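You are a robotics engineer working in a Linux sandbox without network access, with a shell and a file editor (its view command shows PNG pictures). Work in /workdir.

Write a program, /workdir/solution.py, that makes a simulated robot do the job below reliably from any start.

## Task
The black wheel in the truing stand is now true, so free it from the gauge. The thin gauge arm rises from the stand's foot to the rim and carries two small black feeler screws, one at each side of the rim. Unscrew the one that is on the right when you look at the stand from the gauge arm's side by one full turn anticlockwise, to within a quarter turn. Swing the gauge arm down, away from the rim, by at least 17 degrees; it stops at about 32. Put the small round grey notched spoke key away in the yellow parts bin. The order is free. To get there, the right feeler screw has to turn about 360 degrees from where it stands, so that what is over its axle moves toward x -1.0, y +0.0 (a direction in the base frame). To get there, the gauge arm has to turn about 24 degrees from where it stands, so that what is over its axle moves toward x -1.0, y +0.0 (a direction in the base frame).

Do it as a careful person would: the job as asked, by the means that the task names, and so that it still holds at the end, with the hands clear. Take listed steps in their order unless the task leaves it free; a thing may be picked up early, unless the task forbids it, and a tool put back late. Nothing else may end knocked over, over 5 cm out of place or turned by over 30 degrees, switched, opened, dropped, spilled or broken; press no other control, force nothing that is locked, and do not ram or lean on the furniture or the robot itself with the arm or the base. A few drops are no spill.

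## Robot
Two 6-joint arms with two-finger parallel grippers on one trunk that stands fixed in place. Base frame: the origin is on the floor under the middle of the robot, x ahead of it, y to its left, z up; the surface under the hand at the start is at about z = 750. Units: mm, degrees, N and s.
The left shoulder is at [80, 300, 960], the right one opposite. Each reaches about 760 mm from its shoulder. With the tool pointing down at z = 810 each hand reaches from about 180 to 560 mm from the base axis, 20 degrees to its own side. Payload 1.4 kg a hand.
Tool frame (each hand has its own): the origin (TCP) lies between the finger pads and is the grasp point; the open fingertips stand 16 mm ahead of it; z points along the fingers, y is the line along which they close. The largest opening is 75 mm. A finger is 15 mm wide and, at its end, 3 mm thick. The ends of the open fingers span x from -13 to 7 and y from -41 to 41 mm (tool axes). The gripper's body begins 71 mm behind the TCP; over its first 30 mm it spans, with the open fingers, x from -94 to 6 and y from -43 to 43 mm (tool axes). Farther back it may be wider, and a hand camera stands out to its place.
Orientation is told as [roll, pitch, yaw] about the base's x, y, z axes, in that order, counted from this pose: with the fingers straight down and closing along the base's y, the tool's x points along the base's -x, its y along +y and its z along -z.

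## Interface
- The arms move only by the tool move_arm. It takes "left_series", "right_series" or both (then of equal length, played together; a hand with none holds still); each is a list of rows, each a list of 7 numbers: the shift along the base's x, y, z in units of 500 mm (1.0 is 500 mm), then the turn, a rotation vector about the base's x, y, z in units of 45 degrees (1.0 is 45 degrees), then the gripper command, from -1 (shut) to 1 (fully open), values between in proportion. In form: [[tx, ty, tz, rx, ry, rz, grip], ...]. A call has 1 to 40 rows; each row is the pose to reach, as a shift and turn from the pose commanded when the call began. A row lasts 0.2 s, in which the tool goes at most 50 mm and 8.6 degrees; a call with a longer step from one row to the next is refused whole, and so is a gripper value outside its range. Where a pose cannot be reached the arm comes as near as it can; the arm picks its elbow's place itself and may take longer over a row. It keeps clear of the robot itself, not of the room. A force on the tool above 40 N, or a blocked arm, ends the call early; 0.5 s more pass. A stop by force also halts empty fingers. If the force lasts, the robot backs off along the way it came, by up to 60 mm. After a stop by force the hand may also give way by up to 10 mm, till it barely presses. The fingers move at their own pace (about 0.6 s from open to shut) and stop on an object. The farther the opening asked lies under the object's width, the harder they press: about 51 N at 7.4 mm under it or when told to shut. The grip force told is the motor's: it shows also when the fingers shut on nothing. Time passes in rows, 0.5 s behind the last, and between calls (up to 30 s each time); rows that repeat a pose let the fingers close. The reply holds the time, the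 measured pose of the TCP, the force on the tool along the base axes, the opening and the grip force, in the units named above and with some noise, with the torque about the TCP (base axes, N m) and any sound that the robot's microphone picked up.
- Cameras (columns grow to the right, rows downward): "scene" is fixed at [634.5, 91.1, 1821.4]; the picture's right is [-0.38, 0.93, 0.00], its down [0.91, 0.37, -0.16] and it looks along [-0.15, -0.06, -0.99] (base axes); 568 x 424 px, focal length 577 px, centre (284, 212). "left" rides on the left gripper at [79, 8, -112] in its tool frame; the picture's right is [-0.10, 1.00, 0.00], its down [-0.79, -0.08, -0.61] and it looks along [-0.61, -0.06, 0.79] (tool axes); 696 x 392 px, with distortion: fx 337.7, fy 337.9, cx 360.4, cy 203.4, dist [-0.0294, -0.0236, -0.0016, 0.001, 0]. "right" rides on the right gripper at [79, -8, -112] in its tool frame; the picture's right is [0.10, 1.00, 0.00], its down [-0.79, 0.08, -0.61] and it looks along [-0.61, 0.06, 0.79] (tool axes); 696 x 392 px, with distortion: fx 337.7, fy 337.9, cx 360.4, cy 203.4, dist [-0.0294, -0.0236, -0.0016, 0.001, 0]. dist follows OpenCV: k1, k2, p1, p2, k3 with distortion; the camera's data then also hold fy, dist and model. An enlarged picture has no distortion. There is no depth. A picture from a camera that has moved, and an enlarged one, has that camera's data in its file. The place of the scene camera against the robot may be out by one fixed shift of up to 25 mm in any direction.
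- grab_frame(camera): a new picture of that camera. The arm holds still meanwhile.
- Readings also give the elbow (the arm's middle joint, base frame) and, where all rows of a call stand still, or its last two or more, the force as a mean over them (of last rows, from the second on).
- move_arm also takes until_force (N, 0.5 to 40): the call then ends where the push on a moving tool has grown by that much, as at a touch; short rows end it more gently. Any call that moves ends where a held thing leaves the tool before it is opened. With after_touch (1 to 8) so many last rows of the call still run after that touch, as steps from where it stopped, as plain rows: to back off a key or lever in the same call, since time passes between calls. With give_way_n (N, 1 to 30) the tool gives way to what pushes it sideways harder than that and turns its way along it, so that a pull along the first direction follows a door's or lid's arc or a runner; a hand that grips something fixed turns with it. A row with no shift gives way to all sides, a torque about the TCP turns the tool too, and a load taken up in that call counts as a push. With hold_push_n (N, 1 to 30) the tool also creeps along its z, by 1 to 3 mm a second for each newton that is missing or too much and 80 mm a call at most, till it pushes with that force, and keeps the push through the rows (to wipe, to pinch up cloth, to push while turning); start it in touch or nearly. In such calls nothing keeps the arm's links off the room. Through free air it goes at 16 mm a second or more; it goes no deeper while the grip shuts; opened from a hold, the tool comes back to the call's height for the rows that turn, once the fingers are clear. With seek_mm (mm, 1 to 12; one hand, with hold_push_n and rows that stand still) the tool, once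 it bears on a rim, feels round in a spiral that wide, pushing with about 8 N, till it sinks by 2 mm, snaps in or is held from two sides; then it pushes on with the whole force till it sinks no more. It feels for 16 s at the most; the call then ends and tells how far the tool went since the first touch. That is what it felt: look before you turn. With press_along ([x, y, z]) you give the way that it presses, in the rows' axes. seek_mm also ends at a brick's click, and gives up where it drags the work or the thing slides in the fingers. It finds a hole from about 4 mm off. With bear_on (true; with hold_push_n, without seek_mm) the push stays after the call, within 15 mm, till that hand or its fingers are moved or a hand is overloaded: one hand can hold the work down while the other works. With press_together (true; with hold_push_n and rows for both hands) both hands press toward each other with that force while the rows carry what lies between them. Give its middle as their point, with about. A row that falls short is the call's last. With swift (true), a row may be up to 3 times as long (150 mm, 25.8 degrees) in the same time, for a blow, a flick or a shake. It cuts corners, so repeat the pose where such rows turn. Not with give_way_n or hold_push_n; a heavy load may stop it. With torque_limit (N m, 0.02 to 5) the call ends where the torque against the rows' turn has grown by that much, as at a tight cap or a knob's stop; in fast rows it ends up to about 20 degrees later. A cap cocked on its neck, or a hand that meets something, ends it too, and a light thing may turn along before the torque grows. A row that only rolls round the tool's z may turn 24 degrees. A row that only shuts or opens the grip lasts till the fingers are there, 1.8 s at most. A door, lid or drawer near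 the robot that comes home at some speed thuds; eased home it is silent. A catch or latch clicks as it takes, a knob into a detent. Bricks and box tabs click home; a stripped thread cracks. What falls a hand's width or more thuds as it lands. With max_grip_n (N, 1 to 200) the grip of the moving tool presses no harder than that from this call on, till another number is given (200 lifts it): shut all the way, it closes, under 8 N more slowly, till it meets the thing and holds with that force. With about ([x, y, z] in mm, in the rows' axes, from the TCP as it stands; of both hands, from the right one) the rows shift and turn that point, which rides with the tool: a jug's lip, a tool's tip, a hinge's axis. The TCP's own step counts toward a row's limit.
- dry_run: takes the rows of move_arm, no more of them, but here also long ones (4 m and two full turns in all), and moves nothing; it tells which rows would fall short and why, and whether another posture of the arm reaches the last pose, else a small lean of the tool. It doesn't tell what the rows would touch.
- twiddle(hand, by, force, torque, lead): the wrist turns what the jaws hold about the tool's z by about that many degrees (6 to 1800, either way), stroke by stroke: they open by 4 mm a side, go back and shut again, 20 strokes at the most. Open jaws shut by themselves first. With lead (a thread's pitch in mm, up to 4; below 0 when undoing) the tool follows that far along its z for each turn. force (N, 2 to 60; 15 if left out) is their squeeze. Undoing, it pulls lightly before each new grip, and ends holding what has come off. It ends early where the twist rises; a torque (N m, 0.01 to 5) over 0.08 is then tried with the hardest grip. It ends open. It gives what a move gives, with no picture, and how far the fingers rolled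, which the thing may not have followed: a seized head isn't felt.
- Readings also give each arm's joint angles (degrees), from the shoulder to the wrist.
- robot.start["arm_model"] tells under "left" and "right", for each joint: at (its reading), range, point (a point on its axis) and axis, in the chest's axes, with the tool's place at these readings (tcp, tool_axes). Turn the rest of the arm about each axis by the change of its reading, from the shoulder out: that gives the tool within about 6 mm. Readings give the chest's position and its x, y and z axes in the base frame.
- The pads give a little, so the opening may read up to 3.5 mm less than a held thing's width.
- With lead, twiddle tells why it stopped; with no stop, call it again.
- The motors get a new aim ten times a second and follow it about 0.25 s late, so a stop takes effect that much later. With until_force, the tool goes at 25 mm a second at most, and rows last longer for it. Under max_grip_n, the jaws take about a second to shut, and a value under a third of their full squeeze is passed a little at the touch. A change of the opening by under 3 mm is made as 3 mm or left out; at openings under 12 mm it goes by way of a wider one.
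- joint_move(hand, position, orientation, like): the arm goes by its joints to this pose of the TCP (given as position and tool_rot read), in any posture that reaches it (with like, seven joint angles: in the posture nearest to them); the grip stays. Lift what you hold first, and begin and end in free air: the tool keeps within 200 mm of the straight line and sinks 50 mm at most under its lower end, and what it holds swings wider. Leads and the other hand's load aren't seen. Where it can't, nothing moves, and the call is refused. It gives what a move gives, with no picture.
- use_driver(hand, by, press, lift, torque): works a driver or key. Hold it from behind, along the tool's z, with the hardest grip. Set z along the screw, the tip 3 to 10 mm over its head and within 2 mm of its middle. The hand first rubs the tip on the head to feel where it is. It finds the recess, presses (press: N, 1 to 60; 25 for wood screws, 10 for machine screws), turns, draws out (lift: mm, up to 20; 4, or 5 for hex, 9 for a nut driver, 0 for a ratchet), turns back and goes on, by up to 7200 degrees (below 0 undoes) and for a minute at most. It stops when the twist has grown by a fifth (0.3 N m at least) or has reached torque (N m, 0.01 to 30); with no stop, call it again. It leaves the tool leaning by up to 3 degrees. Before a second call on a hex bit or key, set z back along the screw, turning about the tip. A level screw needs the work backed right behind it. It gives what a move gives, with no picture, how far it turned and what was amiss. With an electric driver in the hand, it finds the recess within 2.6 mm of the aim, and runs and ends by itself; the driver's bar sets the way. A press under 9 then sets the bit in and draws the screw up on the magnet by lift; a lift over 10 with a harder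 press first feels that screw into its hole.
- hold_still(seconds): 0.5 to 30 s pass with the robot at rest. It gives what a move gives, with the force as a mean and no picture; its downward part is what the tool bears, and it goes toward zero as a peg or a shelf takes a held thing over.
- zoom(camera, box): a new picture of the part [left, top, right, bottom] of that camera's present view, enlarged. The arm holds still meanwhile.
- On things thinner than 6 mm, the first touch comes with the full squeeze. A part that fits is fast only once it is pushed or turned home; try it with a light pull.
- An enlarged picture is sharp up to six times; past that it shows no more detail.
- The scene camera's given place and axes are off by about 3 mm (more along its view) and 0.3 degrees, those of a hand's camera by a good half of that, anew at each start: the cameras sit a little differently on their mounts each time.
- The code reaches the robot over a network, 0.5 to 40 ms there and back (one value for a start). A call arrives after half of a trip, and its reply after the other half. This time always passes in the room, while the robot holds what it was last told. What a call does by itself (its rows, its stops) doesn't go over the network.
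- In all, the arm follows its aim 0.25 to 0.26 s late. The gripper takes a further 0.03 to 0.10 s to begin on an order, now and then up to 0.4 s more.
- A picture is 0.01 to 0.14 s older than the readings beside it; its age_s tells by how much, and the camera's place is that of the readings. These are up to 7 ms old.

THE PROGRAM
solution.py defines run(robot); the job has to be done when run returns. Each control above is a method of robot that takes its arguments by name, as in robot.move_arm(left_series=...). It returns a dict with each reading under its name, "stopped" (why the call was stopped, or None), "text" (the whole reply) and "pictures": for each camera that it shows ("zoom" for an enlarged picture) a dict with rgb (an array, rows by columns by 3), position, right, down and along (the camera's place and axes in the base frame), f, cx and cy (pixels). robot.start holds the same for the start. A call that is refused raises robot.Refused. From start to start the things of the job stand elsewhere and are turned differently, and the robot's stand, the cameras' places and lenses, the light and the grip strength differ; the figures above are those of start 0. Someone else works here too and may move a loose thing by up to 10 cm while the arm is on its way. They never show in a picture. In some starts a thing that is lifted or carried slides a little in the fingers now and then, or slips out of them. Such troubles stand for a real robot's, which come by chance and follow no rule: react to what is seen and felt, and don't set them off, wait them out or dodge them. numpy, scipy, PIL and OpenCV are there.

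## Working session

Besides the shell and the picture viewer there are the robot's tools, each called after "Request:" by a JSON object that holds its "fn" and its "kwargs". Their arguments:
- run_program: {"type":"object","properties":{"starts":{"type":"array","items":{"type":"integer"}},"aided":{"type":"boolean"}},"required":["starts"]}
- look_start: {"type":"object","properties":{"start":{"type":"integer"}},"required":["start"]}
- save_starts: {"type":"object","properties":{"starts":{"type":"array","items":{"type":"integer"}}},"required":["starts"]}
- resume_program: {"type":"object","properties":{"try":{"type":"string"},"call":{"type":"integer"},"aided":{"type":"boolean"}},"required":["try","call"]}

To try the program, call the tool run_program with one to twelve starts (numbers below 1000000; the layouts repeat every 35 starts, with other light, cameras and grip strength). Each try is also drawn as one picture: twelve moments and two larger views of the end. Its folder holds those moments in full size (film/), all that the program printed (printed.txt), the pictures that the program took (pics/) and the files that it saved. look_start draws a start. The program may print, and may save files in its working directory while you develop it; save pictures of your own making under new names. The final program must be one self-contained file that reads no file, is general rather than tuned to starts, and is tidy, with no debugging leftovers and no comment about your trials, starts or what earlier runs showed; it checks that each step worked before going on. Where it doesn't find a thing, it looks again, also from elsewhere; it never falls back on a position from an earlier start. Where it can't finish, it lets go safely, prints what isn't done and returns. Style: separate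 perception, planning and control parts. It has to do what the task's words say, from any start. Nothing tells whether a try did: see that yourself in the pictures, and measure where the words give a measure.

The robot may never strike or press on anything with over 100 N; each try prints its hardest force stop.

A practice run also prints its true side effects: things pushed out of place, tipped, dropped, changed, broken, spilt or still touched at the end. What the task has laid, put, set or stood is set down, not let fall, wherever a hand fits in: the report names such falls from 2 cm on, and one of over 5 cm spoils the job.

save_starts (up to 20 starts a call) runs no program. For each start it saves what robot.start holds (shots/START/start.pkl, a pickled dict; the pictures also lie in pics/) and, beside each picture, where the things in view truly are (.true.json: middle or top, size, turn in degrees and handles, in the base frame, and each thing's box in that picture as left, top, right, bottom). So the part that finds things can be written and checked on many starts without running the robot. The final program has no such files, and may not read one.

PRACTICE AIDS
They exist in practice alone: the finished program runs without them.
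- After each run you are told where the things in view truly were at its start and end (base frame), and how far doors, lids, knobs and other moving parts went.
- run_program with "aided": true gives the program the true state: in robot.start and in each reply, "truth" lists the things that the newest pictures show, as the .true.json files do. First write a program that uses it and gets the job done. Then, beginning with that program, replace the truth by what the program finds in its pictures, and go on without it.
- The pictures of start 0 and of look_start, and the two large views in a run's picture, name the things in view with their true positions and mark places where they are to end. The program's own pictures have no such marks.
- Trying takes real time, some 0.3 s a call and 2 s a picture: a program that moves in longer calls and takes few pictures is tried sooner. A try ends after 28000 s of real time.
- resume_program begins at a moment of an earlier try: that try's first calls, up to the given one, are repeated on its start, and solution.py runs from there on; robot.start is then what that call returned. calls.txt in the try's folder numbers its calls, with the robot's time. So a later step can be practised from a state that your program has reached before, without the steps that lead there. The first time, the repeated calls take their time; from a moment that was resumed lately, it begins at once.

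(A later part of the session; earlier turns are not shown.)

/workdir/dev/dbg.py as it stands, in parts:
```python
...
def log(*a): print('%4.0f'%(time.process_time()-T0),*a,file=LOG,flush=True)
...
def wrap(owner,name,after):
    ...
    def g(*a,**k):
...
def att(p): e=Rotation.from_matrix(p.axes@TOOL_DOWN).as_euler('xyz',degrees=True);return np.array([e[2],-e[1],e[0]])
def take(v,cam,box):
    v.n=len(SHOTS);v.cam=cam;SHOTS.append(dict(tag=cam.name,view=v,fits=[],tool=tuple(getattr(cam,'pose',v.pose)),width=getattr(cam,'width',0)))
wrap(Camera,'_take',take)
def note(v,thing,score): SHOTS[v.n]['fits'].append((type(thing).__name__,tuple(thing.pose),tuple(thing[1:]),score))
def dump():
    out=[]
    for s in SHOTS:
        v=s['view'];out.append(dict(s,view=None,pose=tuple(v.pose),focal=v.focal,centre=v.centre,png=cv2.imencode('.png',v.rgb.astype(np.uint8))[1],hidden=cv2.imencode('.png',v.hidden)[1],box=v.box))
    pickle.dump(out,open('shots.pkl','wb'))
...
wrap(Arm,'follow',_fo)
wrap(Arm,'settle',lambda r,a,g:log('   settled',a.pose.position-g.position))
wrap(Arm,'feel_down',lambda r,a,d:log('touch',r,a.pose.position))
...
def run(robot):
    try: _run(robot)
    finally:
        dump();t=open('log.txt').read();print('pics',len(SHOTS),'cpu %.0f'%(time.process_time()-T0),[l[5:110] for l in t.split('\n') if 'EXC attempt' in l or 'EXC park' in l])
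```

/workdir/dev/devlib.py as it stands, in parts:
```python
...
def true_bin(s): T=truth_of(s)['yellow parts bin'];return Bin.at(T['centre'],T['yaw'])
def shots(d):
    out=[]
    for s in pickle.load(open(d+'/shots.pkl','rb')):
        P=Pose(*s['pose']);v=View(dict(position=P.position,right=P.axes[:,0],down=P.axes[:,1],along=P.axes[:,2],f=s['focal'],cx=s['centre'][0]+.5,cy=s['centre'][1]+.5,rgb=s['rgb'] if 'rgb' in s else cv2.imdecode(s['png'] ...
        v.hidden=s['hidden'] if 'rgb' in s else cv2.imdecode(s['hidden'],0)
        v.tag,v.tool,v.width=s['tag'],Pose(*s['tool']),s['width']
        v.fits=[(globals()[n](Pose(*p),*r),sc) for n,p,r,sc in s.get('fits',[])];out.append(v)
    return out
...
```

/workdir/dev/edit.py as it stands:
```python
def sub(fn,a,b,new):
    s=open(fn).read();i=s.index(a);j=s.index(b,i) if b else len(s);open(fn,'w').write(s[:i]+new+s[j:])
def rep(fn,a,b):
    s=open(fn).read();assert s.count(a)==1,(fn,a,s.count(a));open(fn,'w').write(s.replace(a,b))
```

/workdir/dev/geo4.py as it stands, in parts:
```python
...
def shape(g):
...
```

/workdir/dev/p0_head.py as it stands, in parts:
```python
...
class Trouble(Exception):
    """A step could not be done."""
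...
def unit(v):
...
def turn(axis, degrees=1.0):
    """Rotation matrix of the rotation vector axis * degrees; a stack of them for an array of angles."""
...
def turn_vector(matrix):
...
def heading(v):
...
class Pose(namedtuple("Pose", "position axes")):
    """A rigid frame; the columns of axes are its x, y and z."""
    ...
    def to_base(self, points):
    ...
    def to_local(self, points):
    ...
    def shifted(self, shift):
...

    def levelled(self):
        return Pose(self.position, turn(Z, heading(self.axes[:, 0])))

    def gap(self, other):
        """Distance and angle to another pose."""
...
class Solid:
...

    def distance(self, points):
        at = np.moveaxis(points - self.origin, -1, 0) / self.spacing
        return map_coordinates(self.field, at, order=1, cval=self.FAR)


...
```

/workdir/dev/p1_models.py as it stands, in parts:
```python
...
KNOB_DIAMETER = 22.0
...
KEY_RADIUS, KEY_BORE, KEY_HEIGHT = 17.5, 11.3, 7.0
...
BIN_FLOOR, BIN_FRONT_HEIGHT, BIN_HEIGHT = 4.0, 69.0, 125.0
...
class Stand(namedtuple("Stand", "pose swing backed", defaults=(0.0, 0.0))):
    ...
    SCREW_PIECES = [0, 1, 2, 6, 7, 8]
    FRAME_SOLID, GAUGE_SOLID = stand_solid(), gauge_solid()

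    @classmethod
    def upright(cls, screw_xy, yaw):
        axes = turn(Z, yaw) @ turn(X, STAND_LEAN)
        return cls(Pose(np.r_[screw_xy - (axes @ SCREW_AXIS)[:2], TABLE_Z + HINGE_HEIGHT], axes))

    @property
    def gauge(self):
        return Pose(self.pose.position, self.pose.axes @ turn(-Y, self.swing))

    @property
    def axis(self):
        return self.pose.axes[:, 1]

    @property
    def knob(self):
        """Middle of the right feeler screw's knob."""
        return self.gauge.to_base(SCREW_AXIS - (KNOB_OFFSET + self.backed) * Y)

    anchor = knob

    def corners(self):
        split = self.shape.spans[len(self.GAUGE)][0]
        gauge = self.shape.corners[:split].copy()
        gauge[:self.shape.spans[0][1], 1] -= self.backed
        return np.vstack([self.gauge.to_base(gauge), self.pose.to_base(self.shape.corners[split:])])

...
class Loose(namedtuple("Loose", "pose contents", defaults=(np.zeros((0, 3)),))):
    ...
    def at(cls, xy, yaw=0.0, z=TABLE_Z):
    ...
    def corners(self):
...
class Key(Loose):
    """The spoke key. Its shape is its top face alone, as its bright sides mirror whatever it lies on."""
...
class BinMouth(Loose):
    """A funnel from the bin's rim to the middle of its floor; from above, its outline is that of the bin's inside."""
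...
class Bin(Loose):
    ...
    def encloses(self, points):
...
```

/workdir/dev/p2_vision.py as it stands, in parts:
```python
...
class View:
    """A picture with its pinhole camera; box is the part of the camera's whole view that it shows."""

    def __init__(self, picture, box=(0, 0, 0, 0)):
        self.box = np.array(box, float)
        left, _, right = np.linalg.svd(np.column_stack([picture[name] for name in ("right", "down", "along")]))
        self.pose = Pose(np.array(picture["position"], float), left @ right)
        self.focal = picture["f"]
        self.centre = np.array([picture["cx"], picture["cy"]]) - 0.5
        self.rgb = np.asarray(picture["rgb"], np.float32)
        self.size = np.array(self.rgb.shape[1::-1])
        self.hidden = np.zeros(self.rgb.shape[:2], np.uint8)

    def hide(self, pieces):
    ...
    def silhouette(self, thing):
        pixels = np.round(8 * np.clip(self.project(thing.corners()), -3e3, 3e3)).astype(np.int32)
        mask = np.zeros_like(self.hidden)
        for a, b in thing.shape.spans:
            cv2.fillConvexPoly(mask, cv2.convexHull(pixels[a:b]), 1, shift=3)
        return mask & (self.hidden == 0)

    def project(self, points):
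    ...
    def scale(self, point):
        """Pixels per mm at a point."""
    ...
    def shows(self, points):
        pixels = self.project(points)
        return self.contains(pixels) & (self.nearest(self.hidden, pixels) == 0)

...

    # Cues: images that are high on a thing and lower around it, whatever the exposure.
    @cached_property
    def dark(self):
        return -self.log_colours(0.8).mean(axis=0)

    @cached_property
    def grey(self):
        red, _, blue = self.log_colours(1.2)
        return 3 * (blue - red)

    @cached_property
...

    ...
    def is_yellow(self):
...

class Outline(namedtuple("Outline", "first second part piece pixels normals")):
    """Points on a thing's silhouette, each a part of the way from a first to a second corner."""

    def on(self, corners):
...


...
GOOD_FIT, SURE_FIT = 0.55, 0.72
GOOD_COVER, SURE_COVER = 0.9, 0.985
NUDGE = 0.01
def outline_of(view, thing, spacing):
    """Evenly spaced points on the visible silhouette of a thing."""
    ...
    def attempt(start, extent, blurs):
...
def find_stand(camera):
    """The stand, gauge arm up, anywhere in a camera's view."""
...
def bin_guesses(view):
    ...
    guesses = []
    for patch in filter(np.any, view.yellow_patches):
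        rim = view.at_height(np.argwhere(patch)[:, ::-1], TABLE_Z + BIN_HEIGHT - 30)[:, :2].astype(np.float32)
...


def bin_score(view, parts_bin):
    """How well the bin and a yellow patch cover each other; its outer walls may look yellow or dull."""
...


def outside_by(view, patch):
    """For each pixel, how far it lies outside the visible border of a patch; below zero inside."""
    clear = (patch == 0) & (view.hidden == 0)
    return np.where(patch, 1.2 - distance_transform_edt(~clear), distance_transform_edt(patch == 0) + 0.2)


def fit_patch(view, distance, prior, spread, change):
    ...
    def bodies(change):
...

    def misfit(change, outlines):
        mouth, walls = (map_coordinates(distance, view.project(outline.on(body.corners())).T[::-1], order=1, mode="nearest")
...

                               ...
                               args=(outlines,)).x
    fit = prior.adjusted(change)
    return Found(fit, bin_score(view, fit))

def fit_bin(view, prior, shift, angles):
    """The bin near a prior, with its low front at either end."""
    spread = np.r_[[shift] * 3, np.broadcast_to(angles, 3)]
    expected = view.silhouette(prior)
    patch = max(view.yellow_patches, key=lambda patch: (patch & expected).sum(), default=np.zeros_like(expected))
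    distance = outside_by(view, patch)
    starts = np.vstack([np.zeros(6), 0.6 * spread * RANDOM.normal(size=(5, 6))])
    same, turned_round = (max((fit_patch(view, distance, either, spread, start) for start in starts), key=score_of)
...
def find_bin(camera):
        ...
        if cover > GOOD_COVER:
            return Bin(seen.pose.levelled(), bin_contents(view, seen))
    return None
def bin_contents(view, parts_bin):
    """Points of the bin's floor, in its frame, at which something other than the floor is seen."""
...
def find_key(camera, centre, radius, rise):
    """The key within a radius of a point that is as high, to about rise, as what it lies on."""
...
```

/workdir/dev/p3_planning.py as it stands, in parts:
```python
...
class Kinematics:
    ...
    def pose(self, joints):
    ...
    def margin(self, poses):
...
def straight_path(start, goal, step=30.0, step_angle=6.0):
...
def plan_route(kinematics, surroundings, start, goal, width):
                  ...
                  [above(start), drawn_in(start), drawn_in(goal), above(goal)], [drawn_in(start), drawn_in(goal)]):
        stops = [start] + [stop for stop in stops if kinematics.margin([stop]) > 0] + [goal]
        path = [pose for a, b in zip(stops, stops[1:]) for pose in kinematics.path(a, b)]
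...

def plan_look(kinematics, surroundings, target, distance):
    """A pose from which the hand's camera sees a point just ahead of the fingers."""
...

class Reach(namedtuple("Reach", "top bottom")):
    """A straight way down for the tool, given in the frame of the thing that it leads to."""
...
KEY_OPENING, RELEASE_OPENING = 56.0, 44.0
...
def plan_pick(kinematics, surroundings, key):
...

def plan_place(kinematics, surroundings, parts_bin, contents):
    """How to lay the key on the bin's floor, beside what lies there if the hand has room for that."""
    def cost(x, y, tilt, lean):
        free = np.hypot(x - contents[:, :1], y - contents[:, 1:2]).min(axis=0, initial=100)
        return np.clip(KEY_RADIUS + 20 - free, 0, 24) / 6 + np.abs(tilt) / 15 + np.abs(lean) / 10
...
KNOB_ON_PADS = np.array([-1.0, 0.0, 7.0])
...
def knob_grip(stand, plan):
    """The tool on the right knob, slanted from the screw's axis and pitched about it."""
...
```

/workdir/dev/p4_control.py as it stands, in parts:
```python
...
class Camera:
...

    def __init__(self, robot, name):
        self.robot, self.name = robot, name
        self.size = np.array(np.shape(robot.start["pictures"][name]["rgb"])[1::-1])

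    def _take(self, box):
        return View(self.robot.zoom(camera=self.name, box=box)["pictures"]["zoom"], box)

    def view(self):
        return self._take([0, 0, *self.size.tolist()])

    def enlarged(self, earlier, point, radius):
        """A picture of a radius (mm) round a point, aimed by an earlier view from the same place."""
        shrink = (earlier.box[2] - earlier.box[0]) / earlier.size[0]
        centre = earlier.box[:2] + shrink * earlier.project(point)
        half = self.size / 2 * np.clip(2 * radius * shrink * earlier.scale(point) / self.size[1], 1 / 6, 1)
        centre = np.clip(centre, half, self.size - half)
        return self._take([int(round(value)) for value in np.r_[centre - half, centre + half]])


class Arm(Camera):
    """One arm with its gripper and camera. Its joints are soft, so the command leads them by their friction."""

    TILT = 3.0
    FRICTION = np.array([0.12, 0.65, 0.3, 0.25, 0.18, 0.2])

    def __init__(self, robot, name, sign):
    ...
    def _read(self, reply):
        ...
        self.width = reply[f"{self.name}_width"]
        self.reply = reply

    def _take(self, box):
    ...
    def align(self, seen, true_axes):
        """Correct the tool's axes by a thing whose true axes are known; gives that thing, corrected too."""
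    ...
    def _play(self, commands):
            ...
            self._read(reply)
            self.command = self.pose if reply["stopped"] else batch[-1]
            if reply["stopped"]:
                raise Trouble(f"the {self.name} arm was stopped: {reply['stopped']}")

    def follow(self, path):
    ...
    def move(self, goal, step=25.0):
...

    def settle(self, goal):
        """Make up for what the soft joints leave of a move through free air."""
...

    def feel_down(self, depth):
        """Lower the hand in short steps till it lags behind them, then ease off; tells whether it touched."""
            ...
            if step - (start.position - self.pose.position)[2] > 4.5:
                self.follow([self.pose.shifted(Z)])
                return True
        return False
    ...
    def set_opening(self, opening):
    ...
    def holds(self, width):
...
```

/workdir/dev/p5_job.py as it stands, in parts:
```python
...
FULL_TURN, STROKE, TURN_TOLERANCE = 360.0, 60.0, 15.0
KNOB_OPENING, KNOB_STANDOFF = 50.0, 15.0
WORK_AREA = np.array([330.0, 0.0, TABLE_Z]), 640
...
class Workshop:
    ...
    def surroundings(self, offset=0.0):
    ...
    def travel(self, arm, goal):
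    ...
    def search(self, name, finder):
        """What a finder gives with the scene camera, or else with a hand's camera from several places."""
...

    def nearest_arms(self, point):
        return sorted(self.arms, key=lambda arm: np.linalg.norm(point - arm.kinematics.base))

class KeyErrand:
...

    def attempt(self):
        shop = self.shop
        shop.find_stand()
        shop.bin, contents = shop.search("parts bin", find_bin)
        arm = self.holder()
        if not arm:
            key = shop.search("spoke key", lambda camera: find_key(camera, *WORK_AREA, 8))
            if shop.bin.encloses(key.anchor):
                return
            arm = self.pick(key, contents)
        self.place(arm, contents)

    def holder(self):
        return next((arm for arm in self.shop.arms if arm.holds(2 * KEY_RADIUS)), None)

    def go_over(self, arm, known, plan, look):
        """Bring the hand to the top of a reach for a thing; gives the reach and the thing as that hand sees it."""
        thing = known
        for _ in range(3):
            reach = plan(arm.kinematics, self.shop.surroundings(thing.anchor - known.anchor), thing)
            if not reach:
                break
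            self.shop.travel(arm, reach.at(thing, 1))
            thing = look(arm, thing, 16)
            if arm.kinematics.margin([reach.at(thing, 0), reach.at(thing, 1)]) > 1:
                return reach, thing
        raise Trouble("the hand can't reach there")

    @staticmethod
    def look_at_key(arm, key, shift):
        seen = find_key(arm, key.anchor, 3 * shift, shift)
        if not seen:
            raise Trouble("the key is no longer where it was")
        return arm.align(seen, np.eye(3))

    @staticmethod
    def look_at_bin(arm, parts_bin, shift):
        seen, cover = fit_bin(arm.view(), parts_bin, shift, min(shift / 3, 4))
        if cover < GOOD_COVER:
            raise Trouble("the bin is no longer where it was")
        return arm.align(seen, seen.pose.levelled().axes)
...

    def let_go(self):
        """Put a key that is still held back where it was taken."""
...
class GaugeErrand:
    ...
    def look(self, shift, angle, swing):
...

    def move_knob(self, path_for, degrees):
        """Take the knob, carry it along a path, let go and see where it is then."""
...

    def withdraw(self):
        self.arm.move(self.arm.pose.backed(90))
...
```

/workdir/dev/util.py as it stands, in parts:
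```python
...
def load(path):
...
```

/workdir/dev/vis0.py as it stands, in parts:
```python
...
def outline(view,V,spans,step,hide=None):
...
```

View /workdir/dev/t.png

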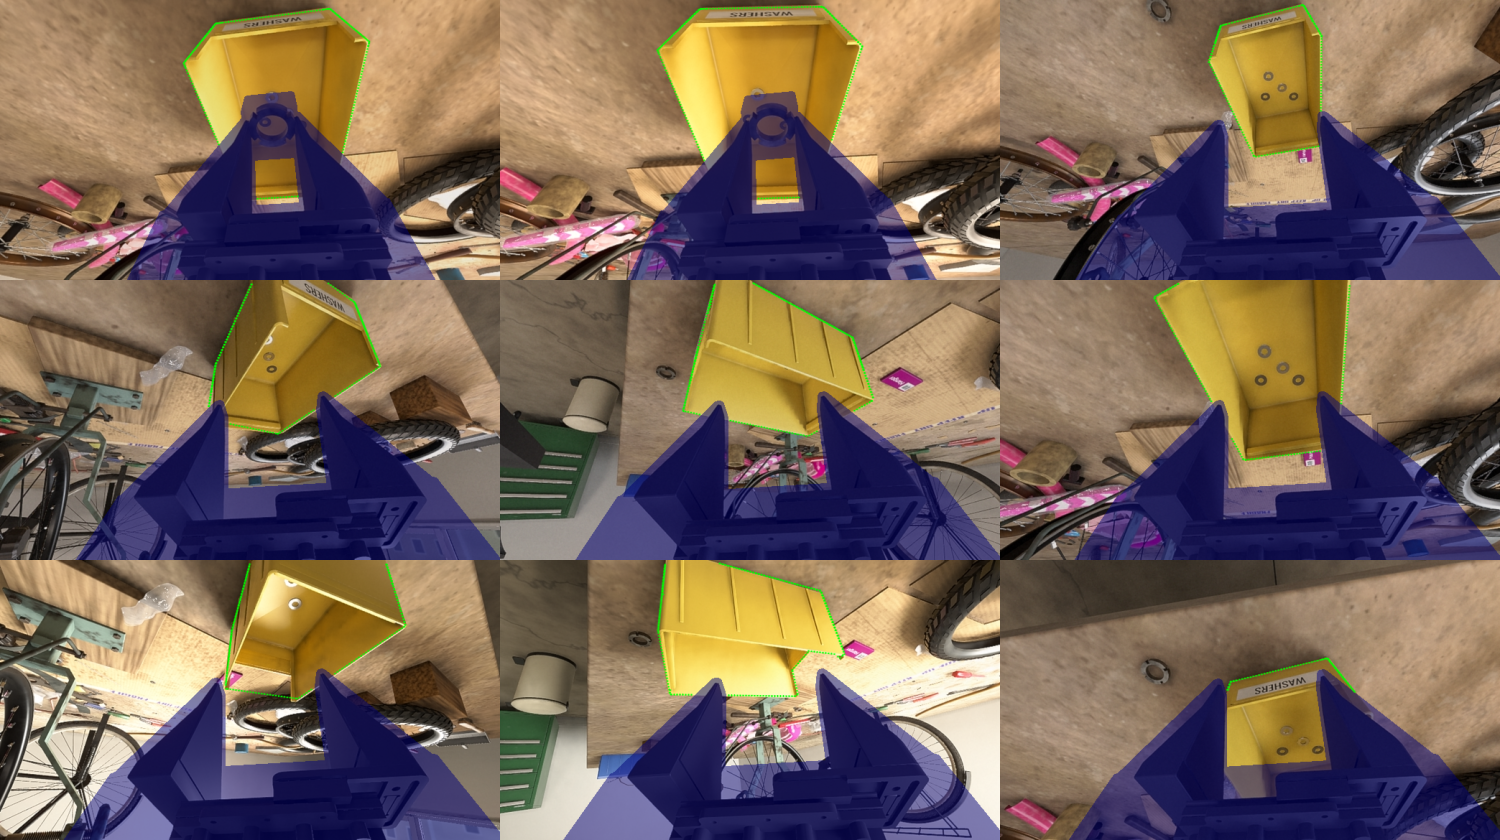

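```bash
cd /workdir/dev; python - <<'E'
exec(open('edit.py').read())
sub('p2_vision.py','    @cached_property\n    def yellow_patches','\n\nclass Outline','''    @cached_property
    def yellow_patches(self):
        """Masks of the largest yellow patches, with their holes filled."""
        contours, _ = cv2.findContours(self.is_yellow.astype(np.uint8), cv2.RETR_EXTERNAL, cv2.CHAIN_APPROX_SIMPLE)
        return [cv2.drawContours(np.zeros_like(self.hidden), [contour], 0, 1, cv2.FILLED) > self.hidden
                for contour in sorted(contours, key=cv2.contourArea)[-4:]]
''')
rep('p2_vision.py','return mask & (self.hidden == 0)','return mask > self.hidden')
rep('p2_vision.py','filter(np.any, view.yellow_patches)','view.yellow_patches')
sub('p2_vision.py','def bin_score','def outside_by','''def yellow_under(view, mask):
    """The yellow patches that lie largely within a mask, as one."""
    within = [patch for patch in view.yellow_patches if (patch & mask).sum() > 0.3 * patch.sum()]
    return np.any([np.zeros_like(mask)] + within, axis=0)


def bin_score(view, parts_bin):
    """How well the bin and the yellow in a picture cover each other; its outer walls may look yellow or dull."""
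    whole, inside = view.silhouette(parts_bin), view.silhouette(BinMouth(parts_bin.pose))
    patch = yellow_under(view, whole)
    return (patch & whole).sum() / max((patch | inside).sum(), 1)


''')
rep('p2_vision.py','''    clear = (patch == 0) & (view.hidden == 0)
    return np.where(patch, 1.2 - distance_transform_edt(~clear), distance_transform_edt(patch == 0) + 0.2)''','''    return np.where(patch, 1.2 - distance_transform_edt(patch | view.hidden), distance_transform_edt(~patch) + 0.2)''')
sub('p2_vision.py','    def misfit','    fit = prior.adj','''    def misfit(change, outlines, tolerance):
        pixels = (view.project(outline.on(body.corners())) for outline, body in zip(outlines, bodies(change)))
        mouth, walls = (map_coordinates(distance, at.T[::-1], order=1, mode="nearest") for at in pixels)
        misses = np.r_[np.maximum(mouth, 0), np.minimum(walls, 0.15 * walls)] / tolerance
        return np.r_[np.sign(misses) * np.sqrt(np.log1p(misses ** 2)), 2 * change / spread]

    for tolerance in (8, 4, 2, 1):
        outlines = [outline_of(view, body, 5) for body in bodies(change)]
        change = least_squares(misfit, change, x_scale=spread, max_nfev=12, args=(outlines, tolerance)).x
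''')
sub('p2_vision.py','    expected = view.silh','    starts = np','''    distance = outside_by(view, yellow_under(view, view.silhouette(prior)))
''')
E
python t_bin3.py; cat > t_bin5.py <<'E'
exec(open('/workdir/dev/devlib.py').read())
class Cam:
    TILT=.3
    def __init__(s,p): s.p=p
    def view(s): return View(s.p,(0,0,568,424))
    def enlarged(s,*a): return s.view()
for s in range(35):
    p=load(f'/workdir/shots/{s}/pics/000_scene');tb=true_bin(s);v=View(p)
    f=fit_bin(v,tb,16,(.3,.3,6));print(s,'%.3f'%f.score,f.thing.anchor-tb.anchor,turn_vector(f.thing.pose.axes@tb.pose.axes.T)[2].round(),end=' | ' if s%3<2 else '\n')
E
python t_bin5.py
```

```text
011 | 0 | 6 | scene | 0.990 [-1.6  5.8 18.3] [ 0.2  0.3 -0.2]  0.6s
011 | 0 | 16 | scene | 0.991 [-1.5  5.6 18.8] [ 0.2  0.3 -0.2]  0.6s
011 | 0 | 25 | left | 0.990 [-3.4  0.9 -2.6] [-0.1  2.1 -0.3]  0.5s
011 | 0 | 28 | left | 0.989 [-2.7  0.3 -2.1] [ 0.7  2.  -0.5]  0.5s
011 | 0 | 31 | left | 0.988 [-3.2  1.  -2.1] [ 0.7  2.1 -0.4]  0.6s
009 | 7 | 0 | left | 0.999 [ 8.5  1.  -3. ] [-1.1 -1.8  1.1]  0.5s
009 | 22 | 0 | left | 0.997 [-14.6   2.7 -14.1] [-1.2  2.4 -0.1]  0.5s
010 | 7 | 0 | binscene | 0.992 [ 6.4 -4.8  7.2] [-0.   0.  -0.1]  0.6s
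010 | 7 | 1 | bin | 0.992 [ 9.6 -5.6  3.1] [-2.  -0.1  0.9]  0.5s
010 | 7 | 2 | bin | 0.994 [ 6.6 -8.  -1.7] [ 0.5 -1.8  1. ]  0.6s
010 | 7 | 3 | bin | 0.996 [7.2 1.9 5. ] [-0.4 -1.2  0.9]  0.5s
010 | 7 | 4 | bin | 0.996 [ 6.8 -5.1  0.6] [-1.8 -1.4  1. ]  0.5s
010 | 22 | 0 | binscene | 0.991 [23.2  8.8 13.7] [ 0.4 -0.4 -0.3]  0.6s
010 | 22 | 1 | bin | 0.986 [-15.2   9.2 -13.7] [-0.6  4.8  1.3]  0.6s
010 | 22 | 2 | bin | 0.976 [-15.5 -15.9 -13.6] [-2.   5.5  1.9]  0.6s
0 0.947 [0.1 7.9 9.8] -0.0 | 1 0.900 [ 7.8 -3.7 22.2] -0.0 | 2 0.792 [-4.6 -6.8 -9.7] 2.0
3 0.987 [ 6.7 10.1  3.9] -1.0 | 4 0.986 [-7.9 -6.5  2.3] 0.0 | 5 0.856 [-11.3  -1.  -10.5] 0.0
6 0.910 [-13.9 -14.   16.5] 0.0 | 7 0.579 [30.2 -1.7  5.5] 180.0 | 8 0.983 [ 5.2  7.1 12.8] -0.0
9 0.791 [-4.1 -8.9  8.8] 0.0 | 10 0.801 [13.1  4.4  4.9] 1.0 | 11 0.980 [11.2  5.3  0.2] 0.0
12 0.945 [ -2.2 -13.1   9.1] -0.0 | 13 0.862 [ 0.7 -8.   7.1] -0.0 | 14 0.961 [ 12.7 -10.4   1.5] 1.0
15 0.981 [13.1 -6.3  9.2] -0.0 | 16 0.873 [-4.9 -7.4 -2.9] 1.0 | 17 0.878 [ 2.1 -8.   8. ] -1.0
18 0.816 [ -4.8 -18.1   2.1] 1.0 | 19 0.956 [ -3.7  15.9 -12.1] 0.0 | 20 0.939 [14.5  0.1 -0.8] -1.0
21 0.734 [-9.5  2.5 -6.7] 0.0 | 22 0.982 [21.2  9.1  9.6] 0.0 | 23 0.985 [ 7.9 -9.5  6.8] -0.0
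24 0.809 [ 14.6 -18.6  20.4] 180.0 | 25 0.773 [21.7  2.2 11.7] -179.0 | 26 0.915 [8.1 5.7 9. ] 0.0
27 0.929 [  5.2 -13.3  11.9] 1.0 | 28 0.969 [ 6.1 -2.7 12.8] -0.0 | 29 0.849 [ 8.1 -2.3  7.8] -0.0
30 0.847 [-9.5  5.6  3.3] 0.0 | 31 0.871 [ 1.5 -2.9 -4.9] 1.0 | 32 0.785 [24.4 -5.8 -2.4] -179.0
33 0.710 [-2.9 -5.1 -6.9] -0.0 | 34 0.598 [  9.5 -11.4   0.2] 0.0 | 
```

```bash
cd /workdir/dev; cat > t_z.py <<'E'
exec(open('/workdir/dev/devlib.py').read())
V=shots('/workdir/runs/011_start0')
for n in (9,11,13):
    a,b=V[n],V[n+1];k=b.fits[0][0]
    print(a.box,a.size,a.focal,a.centre,a.project(k.anchor),'|',b.box,b.size,b.focal,b.centre,b.project(k.anchor))
E
python t_z.py
```

```text
[  0.   0. 696. 392.] [696 390] 272.9 [375.7 202.2] [387.9 105.7] | [330.  73. 446. 139.] [696 390] 1976.2 [185.1 765.9] [273.8  67. ]
[  0.   0. 696. 392.] [696 390] 272.9 [375.7 202.2] [388.3 129.1] | [318.  90. 458. 169.] [696 390] 1655.7 [211.4 557.3] [287.5 114. ]
[  0.   0. 696. 392.] [696 390] 272.9 [375.7 202.2] [383.7 160. ] | [294. 111. 473. 211.] [696 390] 1308.4 [257.3 358.8] [295.8 156.3]
```

```bash
cd /workdir/dev; python - <<'E'
exec(open('edit.py').read())
rep('p2_vision.py','''    """A picture with its pinhole camera; box is the part of the camera's whole view that it shows."""

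    def __init__(self, picture, box=(0, 0, 0, 0)):
        self.box = np.array(box, float)
''','''    """A picture with its pinhole camera; hidden marks where the robot's own hand is in the way."""

    def __init__(self, picture):
''')
rep('p2_vision.py','GOOD_COVER, SURE_COVER = 0.9, 0.985','GOOD_COVER = 0.93')
rep('p2_vision.py','return Bin(seen.pose.levelled(), bin_contents(view, seen))','return Bin.at(seen.anchor, heading(seen.pose.axes[:, 0]))._replace(contents=bin_contents(view, seen))')
sub('p4_control.py','    def __init__(self, robot, name):','class Arm','''    def __init__(self, robot, name):
        self.robot, self.name = robot, name
        self.lens = View(robot.start["pictures"][name])

    def _take(self, box):
        return View(self.robot.zoom(camera=self.name, box=box)["pictures"]["zoom"])

    def view(self):
        return self._take([0, 0, *self.lens.size.tolist()])

    def enlarged(self, earlier, point, radius):
        """A picture of a radius (mm) round a point, aimed by an earlier view from the same place."""
        self.lens.pose, size = earlier.pose, self.lens.size
        half = size / 2 * np.clip(2 * radius * self.lens.scale(point) / size[1], 1 / 6, 1)
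        centre = np.clip(self.lens.project(point), half, size - half)
        return self._take([int(round(value)) for value in np.r_[centre - half, centre + half]])


''')
rep('p4_control.py','''            self.command = self.pose if reply["stopped"] else batch[-1]
            if reply["stopped"]:
                raise Trouble(f"the {self.name} arm was stopped: {reply['stopped']}")
''','''            stopped = reply["stopped"] or "short by" in reply["text"] and "a pose is out of reach"
            self.command = self.pose if stopped else batch[-1]
            if stopped:
                raise Trouble(f"the {self.name} arm didn't get there: {stopped}")
''')
rep('p4_control.py','''        self.reply = reply
''','')
rep('p4_control.py','''                self.follow([self.pose.shifted(Z)])
''','''                self.relax()
''')
rep('p4_control.py','''    def feel_down(self''','''    def insist(self, goal, way):
        """Push on along a way till the hand has brought something stiff to the goal."""
        for _ in range(5):
            lag = (goal.position - self.pose.position) @ way
            if lag < 4 or (self.command.position - self.pose.position) @ way > self.MOST_LEAD:
                return
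            command = self.command.shifted(min(lag, 15) * way)
            self._play(straight_path(self.command, command, 4) + [command])

    def relax(self):
        """Stop pressing."""
        self._play(straight_path(self.command, self.pose, 10))

    def feel_down(self''')
rep('p4_control.py','    TILT = 3.0\n','    TILT = 3.0\n    MOST_LEAD = 60.0\n')
rep('p3_planning.py','if kinematics.margin([stop]) > 0]','if kinematics.margin([stop]) > 4]')
rep('p3_planning.py','def plan_place(kinematics, surroundings, parts_bin, contents):','def plan_place(kinematics, surroundings, parts_bin):')
rep('p3_planning.py','free = np.hypot(x - contents[:, :1], y - contents[:, 1:2])','free = np.hypot(x - parts_bin.contents[:, :1], y - parts_bin.contents[:, 1:2])')
sub('p3_planning.py','def plan_look','class Reach','')
rep('p0_head.py','''    def levelled(self):
        return Pose(self.position, turn(Z, heading(self.axes[:, 0])))

''','')
rep('p1_models.py','''    def corners(self):
        return self.pose.to_base(self.shape.corners)
''','''    @property
    def yaw(self):
        return heading(self.pose.axes[:, 0])

    def corners(self):
        return self.pose.to_base(self.shape.corners)
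''')
rep('p2_vision.py','heading(seen.pose.axes[:, 0]))._rep','seen.yaw)._rep')
sub('p5_job.py','    def attempt(self):\n        shop = self.shop\n        shop.find_stand()','    def let_go','''    def attempt(self):
        shop = self.shop
        shop.find_stand()
        shop.bin = shop.search("parts bin", find_bin)
        if not self.holder():
            key = shop.search("spoke key", lambda camera: find_key(camera, *WORK_AREA, 8))
            if shop.bin.encloses(key.anchor):
                return
            self.pick(Key.at(key.anchor))
        self.place(self.holder())

    def holder(self):
        return next((arm for arm in self.shop.arms if arm.holds(2 * KEY_RADIUS)), None)

    def go_over(self, arm, thing, plan, look):
        """Bring the hand to the top of a reach for a thing; gives the reach and the thing as that hand sees it."""
        for _ in range(3):
            reach = plan(thing)
            if not reach:
                break
            self.shop.travel(arm, reach.at(thing, 1))
            expected, thing = thing, look(arm, thing, 16)
            if thing.pose.gap(expected.pose)[1] < 20 and arm.kinematics.margin([reach.at(thing, 0), reach.at(thing, 1)]) > 1:
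                return reach, thing
        raise Trouble("the hand can't reach there")

    @staticmethod
    def look_at_key(arm, key, shift):
        seen = find_key(arm, key.anchor, 3.5 * shift, shift)
        if not seen:
            raise Trouble("the key is no longer where it was")
        return arm.align(seen, np.eye(3))

    def look_at_bin(self, arm, parts_bin, shift):
        seen, cover = fit_bin(arm.view(), parts_bin, shift, shift / 4)
        if cover < GOOD_COVER:
            raise Trouble("the bin is no longer where it was")
        self.shop.bin = arm.align(seen, turn(Z, seen.yaw))
        return self.shop.bin

    def pick(self, known):
        shop = self.shop
        arm = shop.nearest_arm(shop.bin.anchor)
        arm.set_opening(KEY_OPENING)
        reach, key = self.go_over(
            arm, known, lambda key: plan_pick(arm.kinematics, shop.surroundings(key.anchor - known.anchor), key),
            self.look_at_key)
        try:
            for part in (0.5, 0.15):
                arm.move(reach.at(key, part))
                key = self.look_at_key(arm, key, 6)
            arm.move(reach.at(key, 0.035), 8)
            arm.settle(reach.at(key, 0.035))
            arm.feel_down(24)
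            self.picked_from = arm.pose
            arm.set_opening(0)
            if not self.holder():
                arm.set_opening(KEY_OPENING)
        finally:
            arm.leave(reach.at(key, 0.2), reach.at(key, 1))
        if not self.holder():
            raise Trouble("the fingers missed the key")

    def place(self, arm):
        shop = self.shop
        reach, parts_bin = self.go_over(
            arm, shop.bin, lambda parts_bin: plan_place(arm.kinematics, shop.surroundings(), parts_bin), self.look_at_bin)
        try:
            for part in (1, 0.65):
                arm.move(reach.at(parts_bin, part))
                parts_bin = self.look_at_bin(arm, parts_bin, 4)
            arm.move(reach.at(parts_bin, 0.1), 12)
            arm.feel_down(36)
            if not self.holder():
                raise Trouble("the key slipped from the fingers")
            if (arm.pose.position - reach.at(parts_bin, 0).position)[2] > 22:
                raise Trouble("the hand was held up over the bin's floor")
            arm.set_opening(RELEASE_OPENING)
        finally:
            arm.leave(reach.at(parts_bin, 0.2), reach.at(parts_bin, 1))
        key = find_key(arm, parts_bin.anchor + BIN_FLOOR * Z, 130, 6)
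        if not (key and parts_bin.encloses(key.anchor)):
            raise Trouble("the key is not to be seen in the bin")

''')
rep('p5_job.py','''    def nearest_arms(self, point):
        return sorted(self.arms,''','''    def nearest_arm(self, point):
        return min(self.arms,''')
rep('p4_control.py','''    def settle(self''','''    def leave(self, near, far):
        """Draw back, slowly at first."""
        self.follow(straight_path(self.pose, near, 8) + straight_path(near, far, 18))

    def settle(self''')
sub('p5_job.py','    def move_knob','    def withdraw','''    def take_knob(self, path_for, degrees):
        """Shut the fingers on the knob, in a grip that suits the move to come."""
        shop, arm = self.shop, self.arm
        plan = self.plan(arm, path_for, degrees)
        if not plan:
            raise Trouble("the hand can't follow the knob")
        arm.move(knob_grip(shop.stand, plan).shifted(-KNOB_STANDOFF * shop.stand.axis))
        self.look(4, 1.5, 1 if shop.stand.swing else 0.05)
        grip = knob_grip(shop.stand, plan)
        arm.move(grip, 8)
        arm.settle(grip)
        arm.set_opening(0)

    def move_knob(self, path_for, degrees):
        """Carry the knob along a path, book how far the gauge arm and the screw went with the hand, and let go."""
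        shop, arm = self.shop, self.arm
        self.take_knob(path_for, degrees)
        start = arm.pose
        try:
            if arm.holds(KNOB_DIAMETER):
                path = path_for(shop.stand, start, degrees)
                arm.follow(path[1:])
                if path_for is swing_path:
                    arm.insist(path[-1], unit(path[-1].position - path[-2].position))
                arm.relax()
        finally:
            if arm.holds(KNOB_DIAMETER):
                swung = shop.stand.swing_between(*(pose.to_base(KNOB_ON_PADS) for pose in (start, arm.pose)))
                self.turned += -turn_vector(arm.pose.axes @ start.axes.T) @ shop.stand.axis - swung
                shop.stand = shop.stand._replace(swing=shop.stand.swing + swung)
            arm.set_opening(KNOB_OPENING)
            arm.move(arm.pose.shifted(-KNOB_STANDOFF * shop.stand.axis))
        if path_for is swing_path or self.turned > FULL_TURN - TURN_TOLERANCE:
            self.look(5, 2, 2)

''')
rep('p1_models.py','''    def distance(self, points):
        return np.minimum(self.FRAME''','''    def swing_between(self, first, second):
        """By how much the gauge arm swings down when a point of it goes from one place to another."""
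        x, _, z = self.pose.to_local([first, second]).T
        return float(np.degrees(np.diff(np.arctan2(-x, z)))[0])

    def distance(self, points):
        return np.minimum(self.FRAME''')
# debug
rep('dbg.py',"def take(v,cam,box):","wrap(Arm,'_read',lambda r,a,reply:setattr(a,'reply',reply))\ndef take(v,cam,box):")
rep('dbg.py',",box=v.box))","))")
rep('dbg.py',"tuple(thing[1:])","tuple(thing[1:])")
rep('dbg.py',"    finally:\n","    finally:\n        robot.zoom(camera='scene',box=[0,0,568,424])\n")
rep('dbg.py',"wrap(Arm,'settle'","wrap(Arm,'insist',lambda r,a,g,w:log('   insisted',a.pose.position-g.position,'lead',a.command.position-a.pose.position,a.reply[a.name+'_wrist_force']))\nwrap(Arm,'relax',lambda r,a:log('   relaxed',a.pose.position))\nwrap(Arm,'settle'")
rep('devlib.py',",s['box'])",")")
E
./build.sh dbg.py
```

```text
(no output)
```

Request:
{"fn": "run_program", "kwargs": {"starts": [0,4,2]}}

```text
start 0: the program ran to its end; ended at 214 s after 158 calls; force stops 0; side effects: none; picture: runs/013_start0/film.png
truly, at the start (base frame, mm): right feeler screw middle [664.0, -7.0, 1020.0], turned to -0.0 degrees (shut 2160.0, open -1440.0); gauge arm middle [737.0, 53.0, 916.0], turned to 0.5 degrees (shut 0.0, open 32.0); round spoke key middle [521.0, 135.0, 753.0], turned 52.0 degrees; yellow parts bin middle [595.0, 295.0, 812.0], turned -94.0 degrees; axle washer middle [594.0, 283.0, 755.0], turned -94.0 degrees; axle washer middle [631.0, 304.0, 755.0], turned -94.0 degrees; axle washer middle [643.0, 261.0, 755.0], turned -94.0 degrees; axle washer middle [662.0, 325.0, 755.0], turned -94.0 degrees; left feeler screw middle [663.0, 87.0, 1025.0], turned to 0.0 degrees (shut 2160.0, open -1440.0); narrow clear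 bag middle [745.0, 176.0, 772.0]; spoke nipple middle [702.0, 44.0, 981.0], turned to -15.0 degrees (shut 720.0, open -900.0); thick cardboard core middle [799.0, -210.0, 787.0], turned -90.0 degrees
truly, at the end (base frame, mm): right feeler screw middle [604.0, -3.0, 937.0], turned to -365.6 degrees (shut 2160.0, open -1440.0); gauge arm middle [713.0, 56.0, 870.0], turned to 23.7 degrees (shut 0.0, open 32.0); round spoke key middle [535.0, 301.0, 757.0], turned 68.0 degrees; yellow parts bin middle [595.0, 295.0, 812.0], turned -94.0 degrees
truly, parts that move: right feeler screw turns from 2160 (shut) to -1440 (open) degrees: -0 at the start, -365.6 to 1.3 on the way, -365.6 at the end; gauge arm turns from 0 (shut) to 32 (open) degrees: 0.5 at the start, 0.5 to 23.7 on the way, 23.7 at the end; left feeler screw turns from 2160 (shut) to -1440 (open) degrees: 0 at the start, 0 to 0 on the way, 0 at the end; spoke nipple turns from 720 (shut) to -900 (open) degrees: -15 at the start, -15 to 0 on the way, -15 at the end; spoke nipple turns from 720 (shut) to -900 (open) degrees: 0 at the start, 0 to 0 on the way, 0 at the end; spoke nipple turns from 720 (shut) to -900 (open) degrees: -15 at the start, -15 to -15 on the way, -15 at the end; spoke nipple turns from 720 (shut) to -900 (open) degrees: 0 at the start, 0 to 0 on the way, 0 at the end; spoke nipple turns from 720 (shut) to -900 (open) degrees: -270 at the start, -270 to -270 on the way, -270 at the end
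pics 46 cpu 25 ['EXC attempt Trouble("the right arm didn\'t get there: a pose is out of reach")']

start 4: the program ran to its end; ended at 192 s after 143 calls; force stops 0; side effects: none; picture: runs/013_start4/film.png
truly, at the start (base frame, mm): right feeler screw middle [664.0, -57.0, 1020.0], turned to -0.0 degrees (shut 2160.0, open -1440.0); gauge arm middle [737.0, 3.0, 916.0], turned to 0.5 degrees (shut 0.0, open 32.0); round spoke key middle [556.0, 140.0, 753.0], turned 83.0 degrees; yellow parts bin middle [651.0, 309.0, 812.0], turned -2.0 degrees; axle washer middle [618.0, 375.0, 755.0], turned -2.0 degrees; axle washer middle [640.0, 344.0, 755.0], turned -2.0 degrees; axle washer middle [663.0, 309.0, 755.0], turned -2.0 degrees; axle washer middle [682.0, 358.0, 755.0], turned -2.0 degrees; left feeler screw middle [663.0, 37.0, 1025.0], turned to 0.0 degrees (shut 2160.0, open -1440.0); narrow clear bag middle [744.0, 126.0, 772.0]; thick cardboard core middle [799.0, -260.0, 787.0], turned -90.0 degrees; spoke nipple middle [702.0, -6.0, 981.0], turned to -15.0 degrees (shut 720.0, open -900.0); spoke nipple middle [732.0, -8.0, 950.0], turned to -190.0 degrees (shut 720.0, open -900.0)
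truly, at the end (base frame, mm): right feeler screw middle [604.0, -54.0, 938.0], turned to -365.7 degrees (shut 2160.0, open -1440.0); gauge arm middle [713.0, 5.0, 871.0], turned to 23.4 degrees (shut 0.0, open 32.0); round spoke key middle [686.0, 272.0, 757.0], turned -49.0 degrees; yellow parts bin middle [651.0, 309.0, 812.0], turned -2.0 degrees
truly, parts that move: right feeler screw turns from 2160 (shut) to -1440 (open) degrees: -0 at the start, -365.8 to 0.2 on the way, -365.7 at the end; gauge arm turns from 0 (shut) to 32 (open) degrees: 0.5 at the start, 0.5 to 24.1 on the way, 23.4 at the end; left feeler screw turns from 2160 (shut) to -1440 (open) degrees: 0 at the start, 0 to 0 on the way, 0 at the end; spoke nipple turns from 720 (shut) to -900 (open) degrees: -15 at the start, -15 to -15 on the way, -15 at the end; spoke nipple turns from 720 (shut) to -900 (open) degrees: -190 at the start, -190 to -190 on the way, -190 at the end; spoke nipple turns from 720 (shut) to -900 (open) degrees: 0 at the start, 0 to 0 on the way, 0 at the end; spoke nipple turns from 720 (shut) to -900 (open) degrees: 0 at the start, 0 to 0 on the way, 0 at the end; left handwheel turns from 540 (shut) to -5400 (open) degrees: 0 at the start, 0 to 0 on the way, 0 at the end
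pics 47 cpu 25 []

start 2: the program ran to its end; ended at 354 s after 355 calls; force stops 0; side effects: none; picture: runs/013_start2/film.png
truly, at the start (base frame, mm): right feeler screw middle [545.0, 394.0, 1020.0], turned to -0.0 degrees (shut 2160.0, open -1440.0); gauge arm middle [554.0, 488.0, 916.0], turned to 0.5 degrees (shut 0.0, open 32.0); round spoke key middle [250.0, 393.0, 753.0], turned 67.0 degrees; yellow parts bin middle [243.0, 595.0, 813.0], turned -51.0 degrees; axle washer middle [251.0, 586.0, 756.0], turned -51.0 degrees; axle washer middle [263.0, 626.0, 756.0], turned -51.0 degrees; axle washer middle [302.0, 603.0, 756.0], turned -51.0 degrees; narrow clear bag middle [472.0, 580.0, 772.0]; left feeler screw middle [478.0, 460.0, 1025.0], turned to 0.0 degrees (shut 2160.0, open -1440.0); purple hanger packet middle [422.0, 847.0, 758.0], turned -129.0 degrees; left handwheel middle [541.0, 669.0, 1106.0], turned to 0.0 degrees (shut 540.0, open -5400.0); truing stand middle [641.0, 589.0, 937.0], turned -45.0 degrees
truly, at the end (base frame, mm): gauge arm middle [540.0, 474.0, 870.0], turned to 23.7 degrees (shut 0.0, open 32.0); round spoke key middle [250.0, 393.0, 753.0], turned 67.0 degrees; yellow parts bin middle [244.0, 595.0, 812.0], turned -51.0 degrees; axle washer middle [252.0, 586.0, 755.0], turned -51.0 degrees; axle washer middle [263.0, 626.0, 755.0], turned -51.0 degrees; axle washer middle [302.0, 603.0, 755.0], turned -51.0 degrees
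truly, parts that move: right feeler screw turns from 2160 (shut) to -1440 (open) degrees: -0 at the start, -379.3 to -0 on the way, -379.3 at the end; gauge arm turns from 0 (shut) to 32 (open) degrees: 0.5 at the start, 0.4 to 23.7 on the way, 23.7 at the end; left feeler screw turns from 2160 (shut) to -1440 (open) degrees: 0 at the start, 0 to 0 on the way, 0 at the end; left handwheel turns from 540 (shut) to -5400 (open) degrees: 0 at the start, 0 to 0 on the way, 0 at the end; left feeler tip slides from 6 (shut) to -4 (open) mm: 0 at the start, 0 to 0 on the way, 0 at the end; black bicycle wheel axle turns from 0 (shut) to 360 (open) degrees: 0.9 at the start, 0.8 to 0.9 on the way, 0.8 at the end; wheel hub turns from 0 (shut) to 4 (open) degrees: 0.4 at the start, 0.4 to 0.4 on the way, 0.4 at the end; right handwheel turns from 2160 (shut) to -3240 (open) degrees: -0 at the start, -0 to -0 on the way, -0 at the end
Not done: the spoke key is not put away (the spoke key is nowhere to be seen)
pics 210 cpu 50 ['EXC attempt Trouble("the hand can\'t reach there")', "EXC attempt Trouble('the spoke key is nowhere to be seen')", "EXC attempt Trouble('the spoke key is nowhere to be seen')", "EXC attempt Trouble('the spoke key is nowhere to be seen')", "EXC attempt Trouble('the spoke key is nowhere to be seen')"]
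```

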